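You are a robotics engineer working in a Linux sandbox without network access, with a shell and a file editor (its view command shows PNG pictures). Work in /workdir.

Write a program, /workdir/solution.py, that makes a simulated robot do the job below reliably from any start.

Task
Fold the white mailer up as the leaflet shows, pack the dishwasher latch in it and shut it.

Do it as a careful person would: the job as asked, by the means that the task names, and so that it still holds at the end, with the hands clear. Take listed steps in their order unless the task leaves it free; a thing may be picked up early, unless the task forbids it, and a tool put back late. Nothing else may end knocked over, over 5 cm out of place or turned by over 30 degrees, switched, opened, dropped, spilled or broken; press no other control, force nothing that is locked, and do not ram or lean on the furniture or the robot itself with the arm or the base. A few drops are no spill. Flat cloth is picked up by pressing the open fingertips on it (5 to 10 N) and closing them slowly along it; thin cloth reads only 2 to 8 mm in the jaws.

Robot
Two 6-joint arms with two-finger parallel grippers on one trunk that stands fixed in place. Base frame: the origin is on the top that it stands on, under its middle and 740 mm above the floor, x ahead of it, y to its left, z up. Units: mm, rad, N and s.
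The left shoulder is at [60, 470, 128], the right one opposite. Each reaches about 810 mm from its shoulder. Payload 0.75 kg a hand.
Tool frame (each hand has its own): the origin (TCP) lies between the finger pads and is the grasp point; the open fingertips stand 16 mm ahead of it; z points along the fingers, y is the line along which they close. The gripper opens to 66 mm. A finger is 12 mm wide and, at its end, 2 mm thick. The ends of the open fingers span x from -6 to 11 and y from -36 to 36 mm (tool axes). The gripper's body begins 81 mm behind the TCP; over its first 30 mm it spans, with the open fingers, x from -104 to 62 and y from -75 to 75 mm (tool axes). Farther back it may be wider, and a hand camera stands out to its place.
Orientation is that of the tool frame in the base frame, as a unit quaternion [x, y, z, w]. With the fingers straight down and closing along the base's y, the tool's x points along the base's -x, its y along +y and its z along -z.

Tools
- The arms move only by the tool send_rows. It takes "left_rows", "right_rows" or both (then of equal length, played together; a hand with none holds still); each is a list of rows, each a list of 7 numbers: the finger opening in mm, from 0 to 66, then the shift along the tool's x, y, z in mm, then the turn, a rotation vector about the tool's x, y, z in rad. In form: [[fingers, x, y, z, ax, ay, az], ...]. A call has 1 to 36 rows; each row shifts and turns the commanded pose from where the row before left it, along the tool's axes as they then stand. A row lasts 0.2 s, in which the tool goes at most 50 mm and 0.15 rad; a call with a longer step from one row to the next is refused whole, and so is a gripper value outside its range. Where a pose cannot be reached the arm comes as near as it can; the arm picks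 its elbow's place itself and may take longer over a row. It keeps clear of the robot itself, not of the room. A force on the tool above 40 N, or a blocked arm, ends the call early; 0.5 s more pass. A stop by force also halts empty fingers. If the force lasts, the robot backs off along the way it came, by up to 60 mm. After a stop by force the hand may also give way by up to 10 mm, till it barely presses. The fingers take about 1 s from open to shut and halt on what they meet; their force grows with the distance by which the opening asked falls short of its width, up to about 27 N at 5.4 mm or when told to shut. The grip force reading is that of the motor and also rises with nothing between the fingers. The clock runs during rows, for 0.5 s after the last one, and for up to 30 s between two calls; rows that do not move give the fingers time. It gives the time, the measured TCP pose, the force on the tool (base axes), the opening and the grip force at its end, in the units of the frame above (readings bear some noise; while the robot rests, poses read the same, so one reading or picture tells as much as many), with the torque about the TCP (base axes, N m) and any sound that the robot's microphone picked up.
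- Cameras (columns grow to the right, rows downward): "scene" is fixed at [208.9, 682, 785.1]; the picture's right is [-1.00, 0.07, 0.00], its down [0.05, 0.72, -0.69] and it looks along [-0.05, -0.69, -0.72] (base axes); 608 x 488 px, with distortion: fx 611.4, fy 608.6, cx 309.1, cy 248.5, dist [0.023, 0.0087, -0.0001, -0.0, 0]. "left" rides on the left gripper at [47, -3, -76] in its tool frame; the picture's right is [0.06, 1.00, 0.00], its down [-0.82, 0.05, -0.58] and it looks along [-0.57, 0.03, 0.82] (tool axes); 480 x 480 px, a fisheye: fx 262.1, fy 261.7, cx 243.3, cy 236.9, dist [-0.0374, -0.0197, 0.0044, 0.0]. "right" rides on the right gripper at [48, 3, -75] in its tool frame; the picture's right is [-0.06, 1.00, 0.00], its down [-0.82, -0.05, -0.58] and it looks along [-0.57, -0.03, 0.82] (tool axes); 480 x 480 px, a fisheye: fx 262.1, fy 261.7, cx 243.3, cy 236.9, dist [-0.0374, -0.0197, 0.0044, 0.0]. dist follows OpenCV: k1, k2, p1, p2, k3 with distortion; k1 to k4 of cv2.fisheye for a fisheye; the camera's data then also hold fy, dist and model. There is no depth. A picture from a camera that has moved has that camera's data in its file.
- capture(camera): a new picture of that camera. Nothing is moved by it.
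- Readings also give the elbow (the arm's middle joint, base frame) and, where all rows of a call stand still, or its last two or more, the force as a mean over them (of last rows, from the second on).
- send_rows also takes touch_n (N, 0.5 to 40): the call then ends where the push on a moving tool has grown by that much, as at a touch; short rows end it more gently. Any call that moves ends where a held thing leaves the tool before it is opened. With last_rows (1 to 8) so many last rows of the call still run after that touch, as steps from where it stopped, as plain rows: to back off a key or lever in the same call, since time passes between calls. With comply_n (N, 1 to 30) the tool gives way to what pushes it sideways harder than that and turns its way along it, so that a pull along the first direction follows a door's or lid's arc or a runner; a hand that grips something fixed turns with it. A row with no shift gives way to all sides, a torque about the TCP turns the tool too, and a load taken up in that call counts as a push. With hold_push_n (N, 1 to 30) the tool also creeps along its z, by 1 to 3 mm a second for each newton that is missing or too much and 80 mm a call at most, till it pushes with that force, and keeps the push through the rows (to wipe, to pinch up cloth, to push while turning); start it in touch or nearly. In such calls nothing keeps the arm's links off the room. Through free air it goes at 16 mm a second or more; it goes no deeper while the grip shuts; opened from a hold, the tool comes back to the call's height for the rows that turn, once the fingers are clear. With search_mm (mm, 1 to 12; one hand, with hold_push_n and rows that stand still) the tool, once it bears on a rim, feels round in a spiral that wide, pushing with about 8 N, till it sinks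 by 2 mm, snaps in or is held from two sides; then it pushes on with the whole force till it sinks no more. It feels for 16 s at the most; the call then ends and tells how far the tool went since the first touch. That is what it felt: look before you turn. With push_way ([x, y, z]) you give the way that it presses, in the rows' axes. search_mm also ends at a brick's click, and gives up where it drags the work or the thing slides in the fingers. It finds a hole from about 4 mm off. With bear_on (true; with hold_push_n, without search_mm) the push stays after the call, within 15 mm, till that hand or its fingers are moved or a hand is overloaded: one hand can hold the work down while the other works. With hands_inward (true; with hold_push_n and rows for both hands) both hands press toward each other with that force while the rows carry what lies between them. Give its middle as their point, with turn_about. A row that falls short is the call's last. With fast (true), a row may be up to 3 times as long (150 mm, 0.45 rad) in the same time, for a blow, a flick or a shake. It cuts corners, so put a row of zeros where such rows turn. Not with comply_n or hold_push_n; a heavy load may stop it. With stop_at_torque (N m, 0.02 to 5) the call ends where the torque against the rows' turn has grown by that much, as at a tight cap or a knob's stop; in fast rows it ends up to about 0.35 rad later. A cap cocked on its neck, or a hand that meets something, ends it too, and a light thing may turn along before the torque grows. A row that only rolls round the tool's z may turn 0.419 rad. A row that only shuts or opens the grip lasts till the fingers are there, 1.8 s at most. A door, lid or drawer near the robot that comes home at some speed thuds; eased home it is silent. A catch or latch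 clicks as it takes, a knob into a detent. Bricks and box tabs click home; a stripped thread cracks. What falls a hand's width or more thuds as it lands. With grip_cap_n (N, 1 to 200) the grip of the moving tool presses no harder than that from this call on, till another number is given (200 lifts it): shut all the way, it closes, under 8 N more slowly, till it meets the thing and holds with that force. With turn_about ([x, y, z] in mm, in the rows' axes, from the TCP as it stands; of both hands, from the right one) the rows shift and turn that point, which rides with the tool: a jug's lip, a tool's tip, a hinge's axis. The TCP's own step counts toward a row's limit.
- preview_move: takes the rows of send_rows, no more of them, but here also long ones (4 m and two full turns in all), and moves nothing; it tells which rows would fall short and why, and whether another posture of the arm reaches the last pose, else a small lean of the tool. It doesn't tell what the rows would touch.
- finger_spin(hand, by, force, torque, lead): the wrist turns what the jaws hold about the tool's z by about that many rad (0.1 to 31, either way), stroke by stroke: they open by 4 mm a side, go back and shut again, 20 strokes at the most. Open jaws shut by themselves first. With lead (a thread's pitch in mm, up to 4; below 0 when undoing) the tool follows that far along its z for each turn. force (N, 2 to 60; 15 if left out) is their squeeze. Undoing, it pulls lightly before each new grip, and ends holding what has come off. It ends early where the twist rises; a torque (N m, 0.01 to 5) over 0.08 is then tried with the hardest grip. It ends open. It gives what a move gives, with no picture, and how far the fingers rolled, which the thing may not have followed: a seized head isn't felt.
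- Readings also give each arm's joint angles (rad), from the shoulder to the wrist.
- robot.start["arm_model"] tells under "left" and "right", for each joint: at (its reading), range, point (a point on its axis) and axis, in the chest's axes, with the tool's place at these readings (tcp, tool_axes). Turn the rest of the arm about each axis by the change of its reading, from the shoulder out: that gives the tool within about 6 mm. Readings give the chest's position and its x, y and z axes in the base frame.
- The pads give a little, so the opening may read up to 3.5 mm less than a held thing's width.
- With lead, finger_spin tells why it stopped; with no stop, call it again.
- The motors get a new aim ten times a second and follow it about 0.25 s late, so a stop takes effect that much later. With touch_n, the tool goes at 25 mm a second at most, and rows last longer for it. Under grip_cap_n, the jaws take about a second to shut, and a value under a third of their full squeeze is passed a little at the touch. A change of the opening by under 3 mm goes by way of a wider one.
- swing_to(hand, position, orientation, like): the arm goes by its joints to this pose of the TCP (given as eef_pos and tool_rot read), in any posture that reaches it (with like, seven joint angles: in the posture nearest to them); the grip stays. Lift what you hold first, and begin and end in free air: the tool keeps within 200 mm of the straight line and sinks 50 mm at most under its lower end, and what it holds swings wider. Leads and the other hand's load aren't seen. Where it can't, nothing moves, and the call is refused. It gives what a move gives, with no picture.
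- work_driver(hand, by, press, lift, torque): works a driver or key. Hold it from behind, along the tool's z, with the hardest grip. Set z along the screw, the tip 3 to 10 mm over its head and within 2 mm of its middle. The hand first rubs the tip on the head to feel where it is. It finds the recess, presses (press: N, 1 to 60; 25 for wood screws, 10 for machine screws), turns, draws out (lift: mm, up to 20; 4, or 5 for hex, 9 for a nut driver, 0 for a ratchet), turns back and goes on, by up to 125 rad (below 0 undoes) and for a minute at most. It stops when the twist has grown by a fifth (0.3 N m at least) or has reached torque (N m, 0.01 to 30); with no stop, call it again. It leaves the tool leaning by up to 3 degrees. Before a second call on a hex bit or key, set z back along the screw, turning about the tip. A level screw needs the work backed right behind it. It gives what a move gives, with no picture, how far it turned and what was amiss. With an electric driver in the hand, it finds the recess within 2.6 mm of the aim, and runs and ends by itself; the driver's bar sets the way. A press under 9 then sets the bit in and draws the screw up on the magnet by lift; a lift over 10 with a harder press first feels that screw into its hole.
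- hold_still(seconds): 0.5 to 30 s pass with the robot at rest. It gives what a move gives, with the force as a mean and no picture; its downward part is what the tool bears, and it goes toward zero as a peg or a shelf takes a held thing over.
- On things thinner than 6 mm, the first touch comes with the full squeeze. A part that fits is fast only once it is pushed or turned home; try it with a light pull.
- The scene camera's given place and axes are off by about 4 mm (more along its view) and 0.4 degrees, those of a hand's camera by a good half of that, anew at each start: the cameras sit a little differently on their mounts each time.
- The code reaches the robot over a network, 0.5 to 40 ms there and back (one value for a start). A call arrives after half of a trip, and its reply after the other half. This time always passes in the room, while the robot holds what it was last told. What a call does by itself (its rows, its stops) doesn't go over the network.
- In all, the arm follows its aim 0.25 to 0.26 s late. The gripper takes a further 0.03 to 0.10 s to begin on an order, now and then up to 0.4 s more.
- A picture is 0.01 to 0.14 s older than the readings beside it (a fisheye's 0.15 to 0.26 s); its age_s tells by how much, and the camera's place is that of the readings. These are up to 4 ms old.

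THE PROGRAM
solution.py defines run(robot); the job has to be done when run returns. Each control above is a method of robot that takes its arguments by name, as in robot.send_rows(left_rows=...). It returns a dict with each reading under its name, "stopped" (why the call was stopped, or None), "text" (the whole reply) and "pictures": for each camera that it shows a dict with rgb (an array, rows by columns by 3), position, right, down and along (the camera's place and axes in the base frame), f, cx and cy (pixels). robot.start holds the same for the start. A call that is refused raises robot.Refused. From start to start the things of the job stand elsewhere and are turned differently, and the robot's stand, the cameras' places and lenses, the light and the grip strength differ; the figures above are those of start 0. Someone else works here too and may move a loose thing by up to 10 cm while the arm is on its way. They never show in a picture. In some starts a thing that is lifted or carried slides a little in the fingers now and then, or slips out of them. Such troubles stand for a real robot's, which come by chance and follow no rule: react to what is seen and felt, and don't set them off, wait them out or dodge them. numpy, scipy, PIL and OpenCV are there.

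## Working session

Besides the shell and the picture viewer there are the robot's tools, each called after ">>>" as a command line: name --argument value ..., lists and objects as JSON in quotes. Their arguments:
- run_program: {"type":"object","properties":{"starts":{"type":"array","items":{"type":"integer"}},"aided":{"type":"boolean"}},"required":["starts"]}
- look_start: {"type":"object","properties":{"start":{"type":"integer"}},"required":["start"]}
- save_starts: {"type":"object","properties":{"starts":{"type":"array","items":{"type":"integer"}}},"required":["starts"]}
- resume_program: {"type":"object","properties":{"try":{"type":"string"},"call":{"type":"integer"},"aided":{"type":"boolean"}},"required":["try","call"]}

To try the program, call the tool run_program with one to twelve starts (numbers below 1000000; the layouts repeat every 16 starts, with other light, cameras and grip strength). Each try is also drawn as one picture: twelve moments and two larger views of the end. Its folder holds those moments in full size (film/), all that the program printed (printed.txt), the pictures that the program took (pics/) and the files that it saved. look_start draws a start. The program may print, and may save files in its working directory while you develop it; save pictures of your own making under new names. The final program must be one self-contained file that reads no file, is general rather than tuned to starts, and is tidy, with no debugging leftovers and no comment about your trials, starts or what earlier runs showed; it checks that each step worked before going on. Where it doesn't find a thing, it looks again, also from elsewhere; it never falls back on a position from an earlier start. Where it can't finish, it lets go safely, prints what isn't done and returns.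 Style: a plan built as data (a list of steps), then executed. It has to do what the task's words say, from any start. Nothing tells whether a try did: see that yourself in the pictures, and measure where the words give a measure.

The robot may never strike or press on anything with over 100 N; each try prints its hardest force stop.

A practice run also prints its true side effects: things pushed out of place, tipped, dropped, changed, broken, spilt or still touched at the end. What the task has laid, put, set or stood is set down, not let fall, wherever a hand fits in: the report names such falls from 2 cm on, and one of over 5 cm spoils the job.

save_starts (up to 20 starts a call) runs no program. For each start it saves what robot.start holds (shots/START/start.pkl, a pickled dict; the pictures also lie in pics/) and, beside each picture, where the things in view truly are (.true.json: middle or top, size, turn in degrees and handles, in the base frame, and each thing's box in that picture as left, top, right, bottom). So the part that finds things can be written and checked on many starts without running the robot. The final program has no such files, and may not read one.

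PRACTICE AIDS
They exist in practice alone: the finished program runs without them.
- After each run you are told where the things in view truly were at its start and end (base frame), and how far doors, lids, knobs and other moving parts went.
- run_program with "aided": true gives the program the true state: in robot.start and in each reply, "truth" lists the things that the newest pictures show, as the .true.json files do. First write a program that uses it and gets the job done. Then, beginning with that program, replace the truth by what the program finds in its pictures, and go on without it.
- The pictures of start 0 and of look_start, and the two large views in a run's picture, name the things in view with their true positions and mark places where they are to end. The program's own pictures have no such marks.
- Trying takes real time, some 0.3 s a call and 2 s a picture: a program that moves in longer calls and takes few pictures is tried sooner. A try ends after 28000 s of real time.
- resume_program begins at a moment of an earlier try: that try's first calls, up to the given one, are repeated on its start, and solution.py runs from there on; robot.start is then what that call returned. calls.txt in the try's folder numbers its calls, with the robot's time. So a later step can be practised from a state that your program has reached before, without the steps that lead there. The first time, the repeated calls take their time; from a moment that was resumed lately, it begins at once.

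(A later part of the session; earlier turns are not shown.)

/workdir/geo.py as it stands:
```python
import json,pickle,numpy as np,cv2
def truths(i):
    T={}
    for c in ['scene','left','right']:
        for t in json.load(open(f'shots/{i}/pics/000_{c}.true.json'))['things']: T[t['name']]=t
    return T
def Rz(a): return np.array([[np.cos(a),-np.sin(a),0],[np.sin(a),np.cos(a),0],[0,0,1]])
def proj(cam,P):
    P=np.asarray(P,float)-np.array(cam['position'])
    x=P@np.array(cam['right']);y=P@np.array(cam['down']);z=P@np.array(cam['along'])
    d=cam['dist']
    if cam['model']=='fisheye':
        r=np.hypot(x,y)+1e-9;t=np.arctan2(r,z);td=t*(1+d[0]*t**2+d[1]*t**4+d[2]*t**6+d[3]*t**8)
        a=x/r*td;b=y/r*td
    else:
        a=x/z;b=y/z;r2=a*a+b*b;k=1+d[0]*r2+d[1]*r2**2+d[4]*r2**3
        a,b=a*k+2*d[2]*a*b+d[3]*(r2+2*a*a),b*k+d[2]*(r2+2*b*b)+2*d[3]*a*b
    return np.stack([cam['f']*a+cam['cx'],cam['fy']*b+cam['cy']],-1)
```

```bash
cd /workdir && ls && wc -l src/* && cat mk.sh && cat dry4.py
```

```text
__pycache__
clr.py
coll.py
core.py
d.sh
dev.py
dry.py
dry2.py
dry3.py
dry4.py
fit0.py
gather.py
geo.py
job.py
kin.py
l.sh
lf.sh
lg.sh
lk.py
ll.sh
mk.sh
model.py
mont.py
pics
replay.py
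rl.sh
runs
shots
solution.py
src
stages.py
start0
t1.py
t10.py
t11.py
t12.py
t13.py
t14.py
t15.py
t16.py
t17.py
t18.py
t19.py
t2.py
t20.py
t21.py
t22.py
t23.py
t24.py
t25.py
t26.py
t3.py
t4.py
t5.py
t6.py
t7.sh
t8.py
t9.py
tmp
vt.py
   97 src/dv.py
  350 src/p1.py
  337 src/p2.py
  174 src/p2b.py
  841 src/p3.py
 1799 total
#!/bin/bash
# mk.sh final | mk.sh TRUTH(0/1) STOP_AT [RESUME state file, @ = start number]
cd /workdir
cat src/p1.py src/p2.py src/p2b.py src/p3.py > solution.py
[ "$1" = final ] && exit
r=None; [ -n "$3" ] && r="'/workdir/$3'" && python3 -c "
import pickle,glob
print('resume at',[(f.split('/')[-2],pickle.load(open(f,'rb'))['call']) for f in sorted(glob.glob($r.replace('@','*')))])"
echo "TRUTH=$1; STOP_AT=${2:-99}; RESUME=$r" >> solution.py; cat src/dv.py >> solution.py
"""dry2.py START [edge]: the plan against a kinematic fake robot"""
import sys,pickle,os,numpy as np,coll,model
from geo import truths
exec(''.join(open(f'/workdir/src/{f}.py').read() for f in('p1','p2','p3')))
JOINT_GIVE=JOINT_GIVE*0
def _grid(p):
    a,b=p.min(0),p.max(0); g=np.stack(np.meshgrid(*[np.linspace(a[i]+.01,b[i]-.01,int((b[i]-a[i])/6)+2) for i in(0,1)]),-1).reshape(-1,2); g=g[model.inside(p,g)]; return np.c_[g,np.full(len(g),1.5)]
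GRID={n:_grid(p.outline) for n,p in PANELS.items()}
LOW=[]; LEAF={}; SHOW=(0,1,2,3,4,5,6,21,24)
def leaf(P):
    Q=(P-[*job.leaflet[:2],0])@Rz(job.leaflet.yaw); n=np.array([265,96.5])/282
    d=np.stack([(abs(Q[:,0])-96.5)*n[0]+Q[:,2]*n[1],abs(Q[:,1])-210,Q[:,2]-265],1)
    return np.linalg.norm(np.maximum(d,0),axis=1)+np.minimum(d.max(1),0)
class Fake:
    class Refused(Exception): pass
    def __init__(s,i):
        s.start=pickle.load(open(f'/workdir/shots/{i}/start.pkl','rb')); s.r=dict(s.start,text='',heard='click'); s.n=0; s.tag=''
        s.q={h:np.delete(s.r[h+'_joint angles'],2) for h in SIDE}; s.cmd={h:forward(h,s.q[h]) for h in SIDE}; s.shape=None
    def set(s,h,near=None):
        sol=inverse(h,*s.cmd[h])
        if not sol: print(s.tag,'cmd out of reach',h,s.cmd[h][0]); return
        q=nearest(sol,s.q[h] if near is None else near); q=q+slack(h,q)[0]; s.q[h]=q; p,R=forward(h,q)
        s.r[h+'_eef_pos']=p.tolist(); s.r[h+'_tool_rot']=Rotation.from_matrix(R).as_quat().tolist(); s.r[h+'_joint angles']=np.insert(q,2,0).tolist()
    def check(s,out,hands,card):
        def note(k,v,lim):
            if v[0]<lim: out[k]=min(out.get(k,(99,)),v)
        a={h:(*forward(h,s.q[h]),s.r[h+'_finger_gap']) for h in SIDE}; note('hands',coll.hands(*a['left'],*a['right']),10)
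        for h in hands:
            p,R,g=a[h]; W=np.vstack([coll.cl(g)[0]@R.T+p]); pts=chain(h,s.q[h])[2]; A=np.linspace(pts[2],pts[3],8)
            for m in (1,):
                d=min(leaf(W*[1,m,1]).min(),leaf(A*[1,m,1]).min()-40); k=(s.tag,m,'swing' if card else 'rows',h[0]); LEAF[k]=min(LEAF.get(k,999),d)
                k=(s.tag,m,'card',''); LEAF[k]=min(LEAF.get(k,999),leaf(mailer_points(job.place,job.shape)*[1,m,1]).min())
            p,R,g=a[h]; _,_,names,B=coll.cl(g); note(h[0]+' table',coll.table(p,R,g),5)
            pole=np.array([[-.27*z,0,z] for z in range(0,500,15)]); d=(coll.sdf((pole-p)@R,B).min(1)-np.where(pole[:,2]<110,55,30)); note(h[0]+' pole',(d.min(),'@%d'%pole[d.argmin(),2]),15)
            if not card:
                note(h[0]+' sing',(abs(np.degrees(s.q[h][4])),''),10); note(h[0]+' limit',(np.degrees(leeway(s.q[h])),str(np.minimum(s.q[h]-LIMITS[:,0],LIMITS[:,1]-s.q[h]).argmin())),6)
                P=coll.cl(g)[0]@R.T+p; LOW.extend((s.tag,*x) for x in P[P[:,2]<28][::7]); continue
            F=panel_frames(job.place,s.shape or job.shape)
            for n,P in GRID.items():
                Q=(P@F[n][1].T+F[n][0]-p)@R; Q=Q[np.linalg.norm(Q-[0,0,-60],axis=1)<200]
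                if len(Q): d=coll.sdf(Q,B).min(0)-1.5; note(h[0]+' '+n,(d.min(),names[d.argmin()]),15)
    def tell(s,kind,out):
        if out and int(s.tag.split()[0]) in SHOW: print(f'  {s.tag} {kind} {s.n}:','; '.join(f'{k} {v[1]} {v[0]:.0f}' for k,v in out.items()))
    def send_rows(s,**kw):
        s.n+=1; out={}; hands=[h for h in SIDE if h+'_rows' in kw]
        for i in range(len(kw[hands[0]+'_rows'])):
            for h in hands:
                r=kw[h+'_rows'][i]; assert np.linalg.norm(r[1:4])<=50 and np.linalg.norm(r[4:])<=.15,r
                p,R=s.cmd[h]; s.cmd[h]=(p+R@r[1:4],R@rot(r[4:])); s.set(h); s.r[h+'_finger_gap']=r[0]
            if i%2: s.check(out,hands,False); 'pack' in s.tag and s.check(out,hands,True)
        s.tell('rows',out); return dict(s.r)
    def swing_to(s,hand,position,orientation,like):
        s.n+=1; q0=s.q[hand]; s.cmd[hand]=(np.array(position),Rotation.from_quat(orientation).as_matrix()); s.set(hand,np.delete(like,2)); q1=s.q[hand]; out={}
        a,b=forward(hand,q0)[0],forward(hand,q1)[0]
        for f in np.linspace(0,1,14)[1:]:
            s.q[hand]=q0+f*(q1-q0); s.check(out,[hand],True); p=forward(hand,s.q[hand])[0]
            if min(a[2],b[2])-p[2]>45: out['sinks']=(min(a[2],b[2])-p[2],'')
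            t=np.clip((p-a)@(b-a)/((b-a)@(b-a)+1e-9),0,1)
            if np.linalg.norm(a+t*(b-a)-p)>180: out['wide']=(np.linalg.norm(a+t*(b-a)-p),'')
        s.tell(f'SWING {hand[0]}',out); return dict(s.r)
    def hold_still(s,seconds): s.n+=1; return dict(s.r)
i=int(sys.argv[1]); f=Fake(i); T=truths(i); job=Job(f); m,l=T['white mailer'],T['dishwasher latch']
job.place=Place(*m['centre'][:2],m['yaw']%360-90); job.latch=Place(*l['centre'][:2],(l['yaw']+135)%180-135); job.edge_x=float(sys.argv[2]); job.edge='near' if job.edge_x<0 else 'far'; job.leaflet=Place(459,30,-16) if job.edge_x<0 else None; job.places=[job.place]; job.series=[[]]
require=lambda c,t:None if c or not('reach' in t or 'limit' in t or 'no view' in t) else (_ for _ in()).throw(Failed(t))
Job.shots=lambda job,*h:[_S()]; latch_on_table=lambda job,s,near=None:job.latch; latch_in_box=lambda job:job.latch is None; track=lambda shots,edge,place,e,b:(place,e)
N=[0]
def add_sightings(job,shots): N[0]+=1; return np.zeros(1)
def _fm(job): survey(job,0); calibration_series(job,CALIBRATION_VIEWS)
PLAN=[SEARCH[0]._replace(action=_fm)]+[s for s in PLAN if s.edge in(None,job.edge)]; search_leaflet=lambda *a:job.leaflet
class _S: covered=lambda *a:0
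_look=Job.look
def _lk(job,*a):
    f.shape=job.expected; _look(job,*a); f.shape=None
Job.look=_lk
last=int(sys.argv[3]) if len(sys.argv)>3 else 99
for k,step in enumerate(PLAN[:last]):
    f.tag=f'{k} {step.action.__name__}'; N[0]=0
    try: perform(job,step)
    except Failed as e: print('FAIL',f.tag,e)
    if N[0]: print(' ',f.tag,N[0],'views')
for tag in dict.fromkeys(k[0] for k in LEAF): print(tag.ljust(22),' || '.join(' '.join(f'{k[2]}{k[3]} {v:.0f}' for k,v in LEAF.items() if k[:2]==(tag,m) and v<20).ljust(55) for m in (1,)))
```

```bash
cd /workdir && cat src/p3*.py | head -520
```

```text
# ---------------------------------------------------------------- looking and handling

EYE = (47, 0, -76)  # the camera, in tool axes
SIGHT = np.array([-0.2, 0, 0.98])  # a line of sight that passes clear of the fingers
# tilt, azimuth from the arm's own heading, roll and distance, for the left hand
CALIBRATION_VIEWS = [(0, 0, 0, 310), (20, 0, 45, 310), (40, -45, 90, 230), (40, -45, 135, 230), (55, -45, 90, 310),
                     (55, -45, 0, 310), (55, -45, -45, 310), (55, -45, -90, 310), (20, -45, -135, 230),
                     (0, -90, -90, 310)]
SECOND_VIEWS = [(55, 0, 90, 310), (40, -15, 135, 230), (40, -45, 90, 230), (55, -45, 0, 310), (20, -45, -135, 230)]
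# tilt, azimuth and distance of the left hand's views between the steps, the best first
LOOKOUTS = [(36, -125, 400), (40, -110, 390), (46, -95, 380), (52, -80, 370), (58, -70, 380)]


def view(target, R, distance):
    return Pose(target - distance * R @ SIGHT, R, OPEN, at=EYE)


class Job:
    """What is known of the scene, and moves in the mailer's frame.

    Steps are written for the + side, whose 'near' hand is the left one; with side -1 they are mirrored.
    """

    def __init__(self, robot):
        self.robot, self.arms = robot, Arms(robot)
        self.place = self.latch = self.leaflet = self.leaflet_home = None
        self.edge = self.edge_x = None  # the table's edge at which the front wall is folded: 'far' or 'near'
        self.shape, self.expected, self.side = {}, {}, 1
        self.series, self.places, self.last_shots = [], [], []

    def hand(self, role):
        return 'left' if (role == 'near') == (self.side > 0) else 'right'

    def name(self, panel):
        """The panel's full name; one that comes in a pair is taken on the near side."""
        return panel if panel in PANELS else panel + ('+' if self.side > 0 else '-')

    def angle(self, panel):
        return self.shape.get(self.name(panel), 0)

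    def folded(self, folds):
        """The present shape with these folds at their usual angles."""
        return {**self.shape, **{self.name(panel): fold.usual for panel, fold in folds.items()}}

    def far_edge(self):
        return self.edge_x if self.edge == 'far' else self.leaflet.x - LEAFLET_DEPTH - 30

    def lies_at(self, place, tolerance):
        return np.all(abs(np.subtract(self.place, place)) < tolerance)

    def world(self, pose, place=None):
        origin, axes = frame(place or self.place)
        return (pose if self.side > 0 else pose.mirrored()).turned(axes).shifted(*origin)

    def go(self, speed=120, **paths):
        self.arms.move(speed, **{self.hand(role): list(map(self.world, path)) for role, path in paths.items()})

    def swing_hand(self, hand, path):
        obstacles = [mailer_points(self.place, shape) for shape in (self.shape, self.expected) if self.place]
        obstacles += [leaflet_points(self.leaflet)] if self.leaflet else []
        self.arms.swing(hand, path, np.vstack([np.zeros((0, 3)), *obstacles]))

    def in_reach(self, hand, pose):
        postures = [q for q in inverse(hand, pose.tcp, pose.R) if leeway(q) > 0.1 and q[2] > 0.45]
        if postures and self.leaflet:
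            centres, radii = hull(hand, postures[0], OPEN)
            return (cdist(centres, leaflet_points(self.leaflet)).min(1) - radii).min() > 35
        return bool(postures)

    def stand_aside(self, hand):
        self.swing_hand(hand, [Pose([260, 400 * SIDE[hand], 260], tool(0, 0, 0), OPEN)])

    def swing(self, **paths):
        for role, path in paths.items():
            self.swing_hand(self.hand(role), list(map(self.world, path)))

    def carry(self, speed, goal, **poses):
        """Take the mailer to the goal with the hands at these poses on it."""
        way = [Place(*np.add(self.place, np.subtract(goal, self.place) * share)) for share in (0.25, 0.5, 0.75, 1)]
        self.arms.move(speed, **{self.hand(role): [self.world(pose, place) for place in way]
                                 for role, pose in poses.items()})
        self.place = goal

    def hold_down(self, role, pose, force=25):
        """From just above, touch the mailer and press on it; less hard if the arm would come too near the trunk."""
        arm = self.arms.arm[self.hand(role)]
        self.go(**{role: [pose.shifted(z=12)]})
        for share in (1, 0.75, 0.5):
            if not arm.pose.push.any():
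                self.go(30, **{role: [pose.pressing(2), pose.pressing(force * share)]})
        require(abs(arm.miss()[2]) < 9 and arm.pose.push.any(), 'the holding hand missed its spot')

    def gap(self, role):
        return self.arms.arm[self.hand(role)].gap

    def shots(self, *hands):
        self.arms.wait(0.5)
        return [Shot(self.arms.arm[hand], self.robot.capture(camera=hand)['pictures'][hand]) for hand in hands]

    def to_lookouts(self, skip=0):
        for hand in (self.hand('near'), self.hand('far')):
            target = np.array([self.place.x - 20, self.place.y, 25])
            turn = -35 * (self.place.x < 60)  # between the shoulders the mailer is seen more from the front
            views = [view(target, tool(tilt, SIDE[hand] * (azimuth + turn), SIDE[hand] * -135), distance)
                     for tilt, azimuth, distance in LOOKOUTS]
            views = [pose for pose in views if self.in_reach(hand, pose)]
            require(views, f'the {hand} hand has no view of the mailer')
            self.swing_hand(hand, [views[skip % len(views)]])

    def look(self, folds=None):
        """Measure the mailer's place and shape and check the folds; if anything is amiss, look from elsewhere."""
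        before, troubles = self.shape, ['the mailer is not seen']
        for attempt in range(3):
            self.to_lookouts(attempt)
            self.last_shots = self.shots(*SIDE)
            found = track(self.last_shots, self.far_edge(), self.place, self.expected, before)
            if found:
                self.place, self.shape = found
                troubles = [f'the {panel} panel rests at {self.angle(panel):.0f} degrees'
                            for panel, fold in (folds or {}).items() if not fold.least < self.angle(panel) < fold.most]
            if not troubles:
                break
        self.expected = self.shape
        require(not troubles, ', '.join(troubles))

    def back_off(self):
        """Let go of whatever is held and draw both hands out along their fingers and up, as far as they reach."""
        self.arms.settle()
        for hand, arm in self.arms.arm.items():
            self.arms.set_grip(hand, min(OPEN, arm.gap + 14) if arm.gap > 0.7 else 0)
            out = -35 * arm.pose.R[:, 2]
            for shift, ceiling in ((out, 170), (out, 170), ((0, 0, 35), 100), ((0, 0, 35), 100)):
                if arm.pose.p[2] < ceiling:
                    try:
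                        self.arms.move(60, **{hand: [arm.pose.shifted(*shift)]})
                    except Failed:
                        self.arms.settle()


# ---------------------------------------------------------------- finding the things

def calibration_series(job, views):
    """Sight the flat blank from many postures of each arm, and calibrate the arms on it."""
    for hand, s in SIDE.items():
        job.stand_aside(OTHER[hand])
        for tilt, azimuth, roll, distance in views:
            origin, axes = frame(job.place)
            target = origin - 20 * axes[:, 0]
            x, y, _ = target - shoulder(hand)
            pose = view(target, tool(tilt, np.degrees(np.arctan2(y, x)) + s * azimuth, s * roll), distance)
            if job.in_reach(hand, pose):
                try:
                    job.swing_hand(hand, [pose])
                except Failed:
                    job.arms.settle()
                    continue
                add_sightings(job, job.shots(hand))
    job.to_lookouts()
    misfits = add_sightings(job, job.shots(*SIDE))
    require(len(misfits) and (misfits > 7).sum() < 3, 'the pictures of the blank disagree')


def add_sightings(job, shots):
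    misfits = np.array([])
    for shot in shots:
        known = sum(sighting.shot.arm is shot.arm for sighting in sum(job.series, []))
        sighting = sight_blank(shot, [job.place] + [search_blank(shot)[1]] * (known < 3))
        if sighting:
            job.series[-1].append(sighting)
            job.places, misfits = calibrate(job.arms.arm, job.series, job.places)
            job.place = job.places[-1]
    return misfits


def survey(job, attempt):
    """Pictures of the whole table from high up; each attempt looks from elsewhere."""
    x, y, tilt = [(240, 230, -15), (240, 140, -10), (200, 320, -5)][attempt % 3]
    for hand in sorted(SIDE, key=lambda hand: job.arms.arm[hand].pose.p[1] * SIDE[hand]):
        job.swing_hand(hand, [Pose([x, y * SIDE[hand], 310], tool(tilt, 0, 0), OPEN)])
    return job.shots(*SIDE)


def find_leaflet(job, margin=6):
    shots = []
    for attempt in range(3):
        shots += survey(job, attempt)
        seen = search_leaflet(shots, [shot.covered(job.place, job.shape) for shot in shots], margin)
        if seen:
            job.leaflet = seen
            return
    raise Failed('the leaflet is not seen')


def find_mailer(job):
    for attempt in range(3):
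        shots = survey(job, attempt)
        share, job.place = max(map(search_blank, shots))
        if share > 0.4:
            break
    require(share > 0.4, 'the blank is not seen')
    job.series, job.places = [[]], [job.place]
    add_sightings(job, shots)
    job.edge = 'near' if job.place.yaw > 90 else 'far'  # the blank's front wall faces the edge
    if job.edge == 'near':
        find_leaflet(job, margin=15)
    calibration_series(job, CALIBRATION_VIEWS)
    shots += [sighting.shot for sighting in job.series[0][-2:]]
    for attempt in range(1, 4):
        job.edge_x = table_edge(shots, job.edge == 'near')
        if job.edge_x:
            break
        shots += survey(job, attempt)
    require(job.edge_x, 'no edge of the table is in reach')
    job.latch = max(map(search_latch, shots))[1]


LATCH_SPOT, BETWEEN_HANDS = Place(70, 245, -45), Place(310, 0, 0)
UPRIGHT = (0, 0)
LEANS = [UPRIGHT] + [(along, across) for along in (30, -30) for across in (0, 13, -13)]


def over_latch(place, z, gap, lean=UPRIGHT):
    """Astride the latch, leaning along it and across it."""
    along, across = lean
    R = Rz(place.yaw) @ Ry(along) @ Rx(across) @ tool(0, 0, 0)
    return Pose([place.x, place.y, z + abs(across) / 4], R, gap)


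def latch_grip(job, hand, goal):
    """Which way round and with what lean the hand takes the latch: upright, unless something is in its way."""
    posts = [(shoulder(hand) * [1, 1, share], 95) for share in (0, 0.5, 0.75, 1)]
    posts += [(point, 60 if point[2] < 110 else 35) for point in POLE]
    posts += [(point, 5) for point in mailer_points(job.place, job.shape)]
    centres, radii = map(np.array, zip(*posts))

    def crowding(grip):
        place, lean = grip
        total = 0.3 * abs(lean[0]) + 0.5 * abs(lean[1]) + 0.01 * abs(place.yaw - goal.yaw)
        for pose in (over_latch(at, z, OPEN, lean) for at, z in ((place, 9), (place, 110), (goal, 9))):
            q = max(inverse(hand, pose.tcp, pose.R), key=leeway, default=None)
            if q is None or leeway(q) < 0.05:
                return np.inf
            balls, sizes = hull(hand, q, OPEN)
            total += np.maximum(0, sizes + 8 - (cdist(balls, centres) - radii).min(1)).sum()
        return total

    places = [job.latch._replace(yaw=job.latch.yaw + turn) for turn in (0, 180, -180)]
    return min(((place, lean) for place in places if -195 < place.yaw * SIDE[hand] < 55 for lean in LEANS), key=crowding)


def latch_in_box(job):
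    return max(search_latch(shot, job.place, 25)[0] for shot in job.last_shots) > 0.38


def latch_on_table(job, shots, near=None):
    """Where the latch lies beside the mailer, whose shaded walls may look as dark; None if it is not seen."""
    share, seen = max(search_latch(shot, near, ignored=shot.covered(job.place, job.shape) if job.shape else 0)
                      for shot in shots)
    return seen if share > 0.42 else None


def latch_still_there(job, hand):
    """Looks down at the latch and notes where it is now."""
    last, seen = job.latch, latch_on_table(job, job.shots(hand), job.latch)
    turn = seen and (seen.yaw - last.yaw + 90) % 180 - 90
    job.latch = seen and seen._replace(yaw=last.yaw + turn)
    return seen and np.hypot(seen.x - last.x, seen.y - last.y) < 15 and abs(turn) < 20


Errand = namedtuple('Errand', 'hand lean goal')


def hover_over_latch(job, spot):
    """Bring a hand close over the latch, wherever that now lies. The right hand can only pass it on to the left."""
    for attempt in range(8):
        if not job.latch:
            job.latch = latch_on_table(job, survey(job, attempt))
            continue
        hand, goal = ('left', spot) if job.latch.y > -40 else ('right', BETWEEN_HANDS)
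        job.latch, lean = latch_grip(job, hand, goal)
        job.stand_aside(OTHER[hand])
        job.swing_hand(hand, [over_latch(job.latch, z, OPEN, lean) for z in (110, 9)])
        if latch_still_there(job, hand):
            above = over_latch(job.latch, 110, OPEN, lean)
            job.arms.move(80, **{hand: [above.shifted(z=-65)]})
            if latch_still_there(job, hand):
                return Errand(hand, lean, goal)
            job.arms.move(**{hand: [above]})
    raise Failed('the latch is not seen')


def fetch_latch(job, spot=LATCH_SPOT):
    """Carry the latch, low over the table, to a clear spot, and end there with it in the upright left hand."""
    for _ in range(TRIES):
        hand, lean, goal = hover_over_latch(job, spot)
        job.arms.move(60, **{hand: [over_latch(job.latch, z, OPEN, lean) for z in (35, 9)]})
        job.arms.move(**{hand: [over_latch(job.latch, 9, 0, lean)]})
        for speed, place in ((60, job.latch), (80, goal)):
            job.arms.move(speed, **{hand: [over_latch(place, 22, 0, lean)]})
            require_latch_held(job, hand)
        if hand == 'left' and lean == UPRIGHT:
            return
        set_latch_down(job, goal, hand, lean)
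    raise Failed('the left hand cannot take the latch upright')


def set_latch_down(job, spot, hand='left', lean=UPRIGHT):
    job.arms.move(30, **{hand: [over_latch(spot, 9, 0, lean)]})
    require_latch_held(job, hand)
    job.latch = spot
    job.arms.move(80, **{hand: [over_latch(spot, z, OPEN, lean) for z in (9, 110)]})


def require_latch_held(job, hand='left'):
    require(33 < job.arms.arm[hand].gap < 45, 'the latch is not in the fingers')


# ---------------------------------------------------------------- the steps

def put_latch_aside(job, spot):
    """The hands work low over the table, so the latch has to lie out of their way."""
    if not (job.latch and abs(job.latch.x - spot.x) < 40 and abs(job.latch.y - spot.y) < 40):
        fetch_latch(job, spot)
        set_latch_down(job, spot)


def carry_leaflet(job, home):
    """Both hands take the leaflet's stand by the ends of its ridge, and carry it farther off or back home."""
    def follow(speed, *stages):
        job.arms.move(speed, **{hand: [holding(hand, *stage) for stage in stages] for hand in SIDE})

    def holding(hand, place, gap, out=0, up=0):
        origin, axes = frame(place)
        pose = Pose([0, LEAFLET_WIDTH - 12 + out, LEAFLET_HEIGHT - 22 + up], tool(85, -90, 0), gap, at=(0, 0, 0))
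        return (pose if hand == 'left' else pose.mirrored()).turned(axes).shifted(*origin)

    find_leaflet(job)
    start, job.leaflet_home = job.leaflet, job.leaflet_home or job.leaflet
    goal = job.leaflet_home if home else Place(max(start.x, 580), start.y, 0)
    for hand in SIDE:
        job.swing_hand(hand, [holding(hand, start, OPEN, 65), holding(hand, start, OPEN), holding(hand, goal, OPEN, 65)])
    follow(60, (start, OPEN))
    follow(60, (start, 0))
    require(all(6 < arm.gap < 45 for arm in job.arms.arm.values()), 'the leaflet is not in the fingers')
    follow(50, (start, 0, 0, 8), (goal, 0, 0, 8), (goal, 0, 0, -2))
    job.leaflet = goal
    follow(60, (goal, OPEN, 0, -2), (goal, OPEN, 65))
    find_leaflet(job)
    require(np.all(abs(np.subtract(job.leaflet, goal)) < (20, 25, 8)), 'the leaflet did not come along')


def slide_to_edge(job):
    """Both hands press on the blank and slide it till the front wall overhangs the table's edge."""
    def both(z=0, force=0):
        return {role: [pose.shifted(z=z).pressing(force)] for role, pose in tips.items()}

    if job.edge == 'far':
        shift = np.clip(-130 - job.place.y, 0, 55)  # keeps the right hand away from its own shoulder
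        tip = Pose([30, 110, 4], tool(15, -90, -90))
        tips = dict(near=tip.shifted(y=shift), far=tip.mirrored().shifted(y=shift))
        way = [Place(job.edge_x - np.interp(job.edge_x, [260, 410], [58, 88]), -165, 0)]
        tolerance = (10, 30, 7)
    else:  # between the trunk and the left shoulder
        tip = Pose([176, 95, 4], tool(18, -90, -90))
        tips = dict(near=tip.turned(Rz(180)), far=tip.mirrored().turned(Rz(180)))
        way = [job.place._replace(y=150), Place(job.edge_x + 60, 150, 180)]
        tolerance = (8, 12, 6)
    job.swing(**both(70))
    job.go(80, **both(6))
    job.go(30, **both(force=8))
    for goal in way:
        beyond = Place(*np.add(goal, 0.1 * np.subtract(goal, job.place)))  # the tips slip a little on the card
        job.carry(40, beyond, **{role: pose.pressing(8) for role, pose in tips.items()})
    job.go(30, **both(4))
    job.go(**both(70))
    job.place = goal
    job.look()
    require(job.lies_at(goal, tolerance), 'the blank did not come along')


def refine_calibration(job):
    job.series, job.places = [job.series[0], []], [job.places[0], job.place]
    calibration_series(job, SECOND_VIEWS)


def fold_front(job):
    """One hand holds the base down, a finger of the other goes under the overhang and lifts it."""
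    def under(angle, reach=42, force=0, tilt=35):
        R = tool(tilt, 180, 90)
        x, z = [56.5, 1.5] + reach * heading(angle) - 1.5 * heading(angle + 90)
        fx, fz = force * heading(angle + 90)
        return Pose([x, 25, z], R, 36, [fx, 0, fz], finger(R, [1, 0, 0], 36))

    holder = Pose([-22, -48, 4], tool(25, 42, 180), OPEN)
    job.swing(far=[holder.shifted(z=86), holder], near=[under(50, 95, tilt=25), under(-15, 62, tilt=46), under(90)])
    job.hold_down('far', holder)
    job.go(near=[under(12, 64, tilt=42)])
    job.go(40, near=[under(-12, 62, tilt=46), under(-18, 43, tilt=46)])
    job.go(60, near=[under(0, force=2, tilt=46), under(15, force=5, tilt=46), under(30, force=6, tilt=45),
                     *(under(angle, force=7) for angle in range(50, 146, 15)), under(148, force=10)])
    job.arms.wait(25)
    job.go(60, near=[under(angle) for angle in range(140, 60, -15)])
    job.go(near=[under(55, 70), under(65, 100, tilt=20)],
           far=[holder.shifted(z=6), holder.shifted(z=86), holder.shifted(-38, -152, 116)])


def front_grip(angle, reach=36, gap=0, y=22):
    """Astride the front wall, which stands at this angle, with the TCP `reach` up from its hinge."""
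    x, z = [56.5, 1.5] + reach * heading(angle)
    return Pose([x, y, z], tool(90 - angle, 180, 90), gap, at=(0, 0, 0))


def turn_front_up(job):
    """At the near edge, which only one hand reaches, the jaws take the overhang and turn it up."""
    def grip(angle, reach=40, gap=0):
        return front_grip(angle, reach, gap, y=-50)

    start = job.angle('front')
    taking = grip(start, gap=40).but(R=grip(max(start, 25)).R)
    before = taking.shifted(*-50 * taking.R[:, 2])
    job.stand_aside('right')
    job.swing(near=[before.shifted(z=60), taking, *map(grip, (60, 100, 143))])
    job.go(60, near=[before, taking])
    job.go(40, near=[grip(max(start, 25))])
    job.go(60, near=[grip(angle).pressing(4) for angle in (*range(40, 140, 15), 143) if angle > start])
    job.arms.wait(25)
    job.go(60, near=[grip(angle) for angle in (130, 115, 100, 85)])
    job.go(near=[grip(85, gap=38), grip(85, 110, 38)])


def side_grip(reach=36, gap=0, x=19):
    """Astride the finished side wall."""
    return Pose([x, 90, reach + 4], tool(0, -90, -90), gap, at=(0, 0, 0))


def rolled(pose, angle, y, rise):
    """The pose turned about a line on the table that runs along x."""
    return pose.shifted(y=-y).turned(Rx(angle)).shifted(y=y, z=rise)


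def move_mailer(job, goal, by, inset=55, via=(), grip_y=22):
    """Carry the mailer by a standing wall to where both hands reach what comes next."""
    grip = side_grip if by == 'side' else lambda *a: front_grip(job.angle('front'), *a, y=grip_y)
    goal = Place(*goal)._replace(x=min(goal[0], job.far_edge() - inset))
    way = [Place(*place) for place in via if place[0] > job.place.x - 30 and place[2] < job.place.yaw + 10] + [goal]
    job.stand_aside(job.hand('far'))
    job.swing_hand(job.hand('near'), [job.world(grip(110, 38)), *(job.world(grip(), at) for at in (job.place, *way))])
    job.go(near=[grip(36, 38)])
    job.go(near=[grip()])
    job.go(40, near=[grip().shifted(z=8)])
    for place in way:
        job.carry(80, place, near=grip().shifted(z=8))
    job.go(30, near=[grip()])
    job.go(near=[grip(36, 38), grip(110, 38)])
    job.look()
    require(job.lies_at(goal, (15, 15, 7)), 'the mailer did not come along')


def fold_back(job):
    """With the blank tilted by its front wall, a finger goes under the lid and folds the back wall up."""
    def under(angle, force=0, y=None):
        gap, y = np.interp(angle, [20, 80], [OPEN, 36]), y or np.interp(angle, [40, 100], [90, 72])
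        R = tool(58, -90, -90) @ Rz(-np.clip(angle, 0, 90))
        c, s = heading(angle)
        up = np.array([s, 0, c])
        slope = np.tan(np.arcsin(heading(58)[0] * max(c, 0)))  # of the finger's flank, which meets the wing's edge
        return Pose([-56.5 - 112 * c, y, 1.5 + 112 * s] - up * (1.5 + (123 - y) * slope), R, gap, force * up,
                    finger(R, -up, gap))

    def low(y, z):
        return under(0).but(p=[-168, y, z])

    def grip(*arguments):
        return front_grip(job.angle('front'), *arguments).mirrored()

    tilted = rolled(grip(), 9, -123, 21)
    job.swing(near=[low(140, 60), low(140, 8), *map(under, range(20, 140, 20))], far=[grip(110, 40), grip(), tilted])
    job.go(near=[low(140, 8)], far=[grip(36, 40)])
    job.go(far=[grip()])
    job.go(40, far=[tilted])
    job.go(60, near=[low(90, 8), low(90, 14)])
    job.go(40, far=[grip()])
    job.go(far=[grip(36, 40), grip(85, 40)])
    on_base, on_side = Pose([10, -45, 4], tool(20, 80, 180), 40), Pose([17, -122, 4], tool(32, 90, 180), 34)
    job.swing(far=[on_base.shifted(z=96), on_base])
    job.hold_down('far', on_base)
    job.go(60, near=[under(angle, 2) for angle in (20, 40, 60, 82)])
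    job.arms.wait(15)
    job.go(60, near=[under(60), under(36)])
    job.go(far=[on_side.shifted(y=77, z=11), on_side.shifted(z=21)])  # makes room for the lid to come over
    job.hold_down('far', on_side)
    job.go(60, near=[under(angle, 2) for angle in (50, 65, 80, 100, 115, 130)] + [under(142, 3)])
    job.arms.wait(25)
    job.go(60, near=[under(angle) for angle in (130, 110, 90, 78)])
    job.go(near=[under(78, y=160)], far=[on_side.shifted(z=6), on_side.shifted(y=-48, z=96)])
    job.go(far=[on_side.shifted(73, -108, 136)])


ON_BASE = Pose([3, -19, 4], tool(25, 118, 195))
ABOVE_BASE = [ON_BASE.shifted(z=6), ON_BASE.shifted(z=26), ON_BASE.shifted(y=-24, z=106)]


def hold_base(job):
    job.swing(far=[ABOVE_BASE[-1], ON_BASE])
    job.hold_down('far', ON_BASE)


def fold_ears(job):
    """A fingertip sweeps each ear far inward, so that it springs back to square."""
    turns = [0, 45, 90, 130, 170]
    ears = [('front', 1, 157, [75, 80, 85, 95, 110], [32, 32, 34, 36, 42]),
            ('back', -1, 150, [95, 65, 58, 45, 42], [42, 38, 36, 34, 38])]
    hold_base(job)
    for wall, sign, farthest, azimuths, tilts in ears:
        def against(turn, force=0):
            c, s = heading(turn)
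            out = np.array([sign * c, s, 0])
            lean = 17 / np.tan(np.radians(job.angle(wall)))
```

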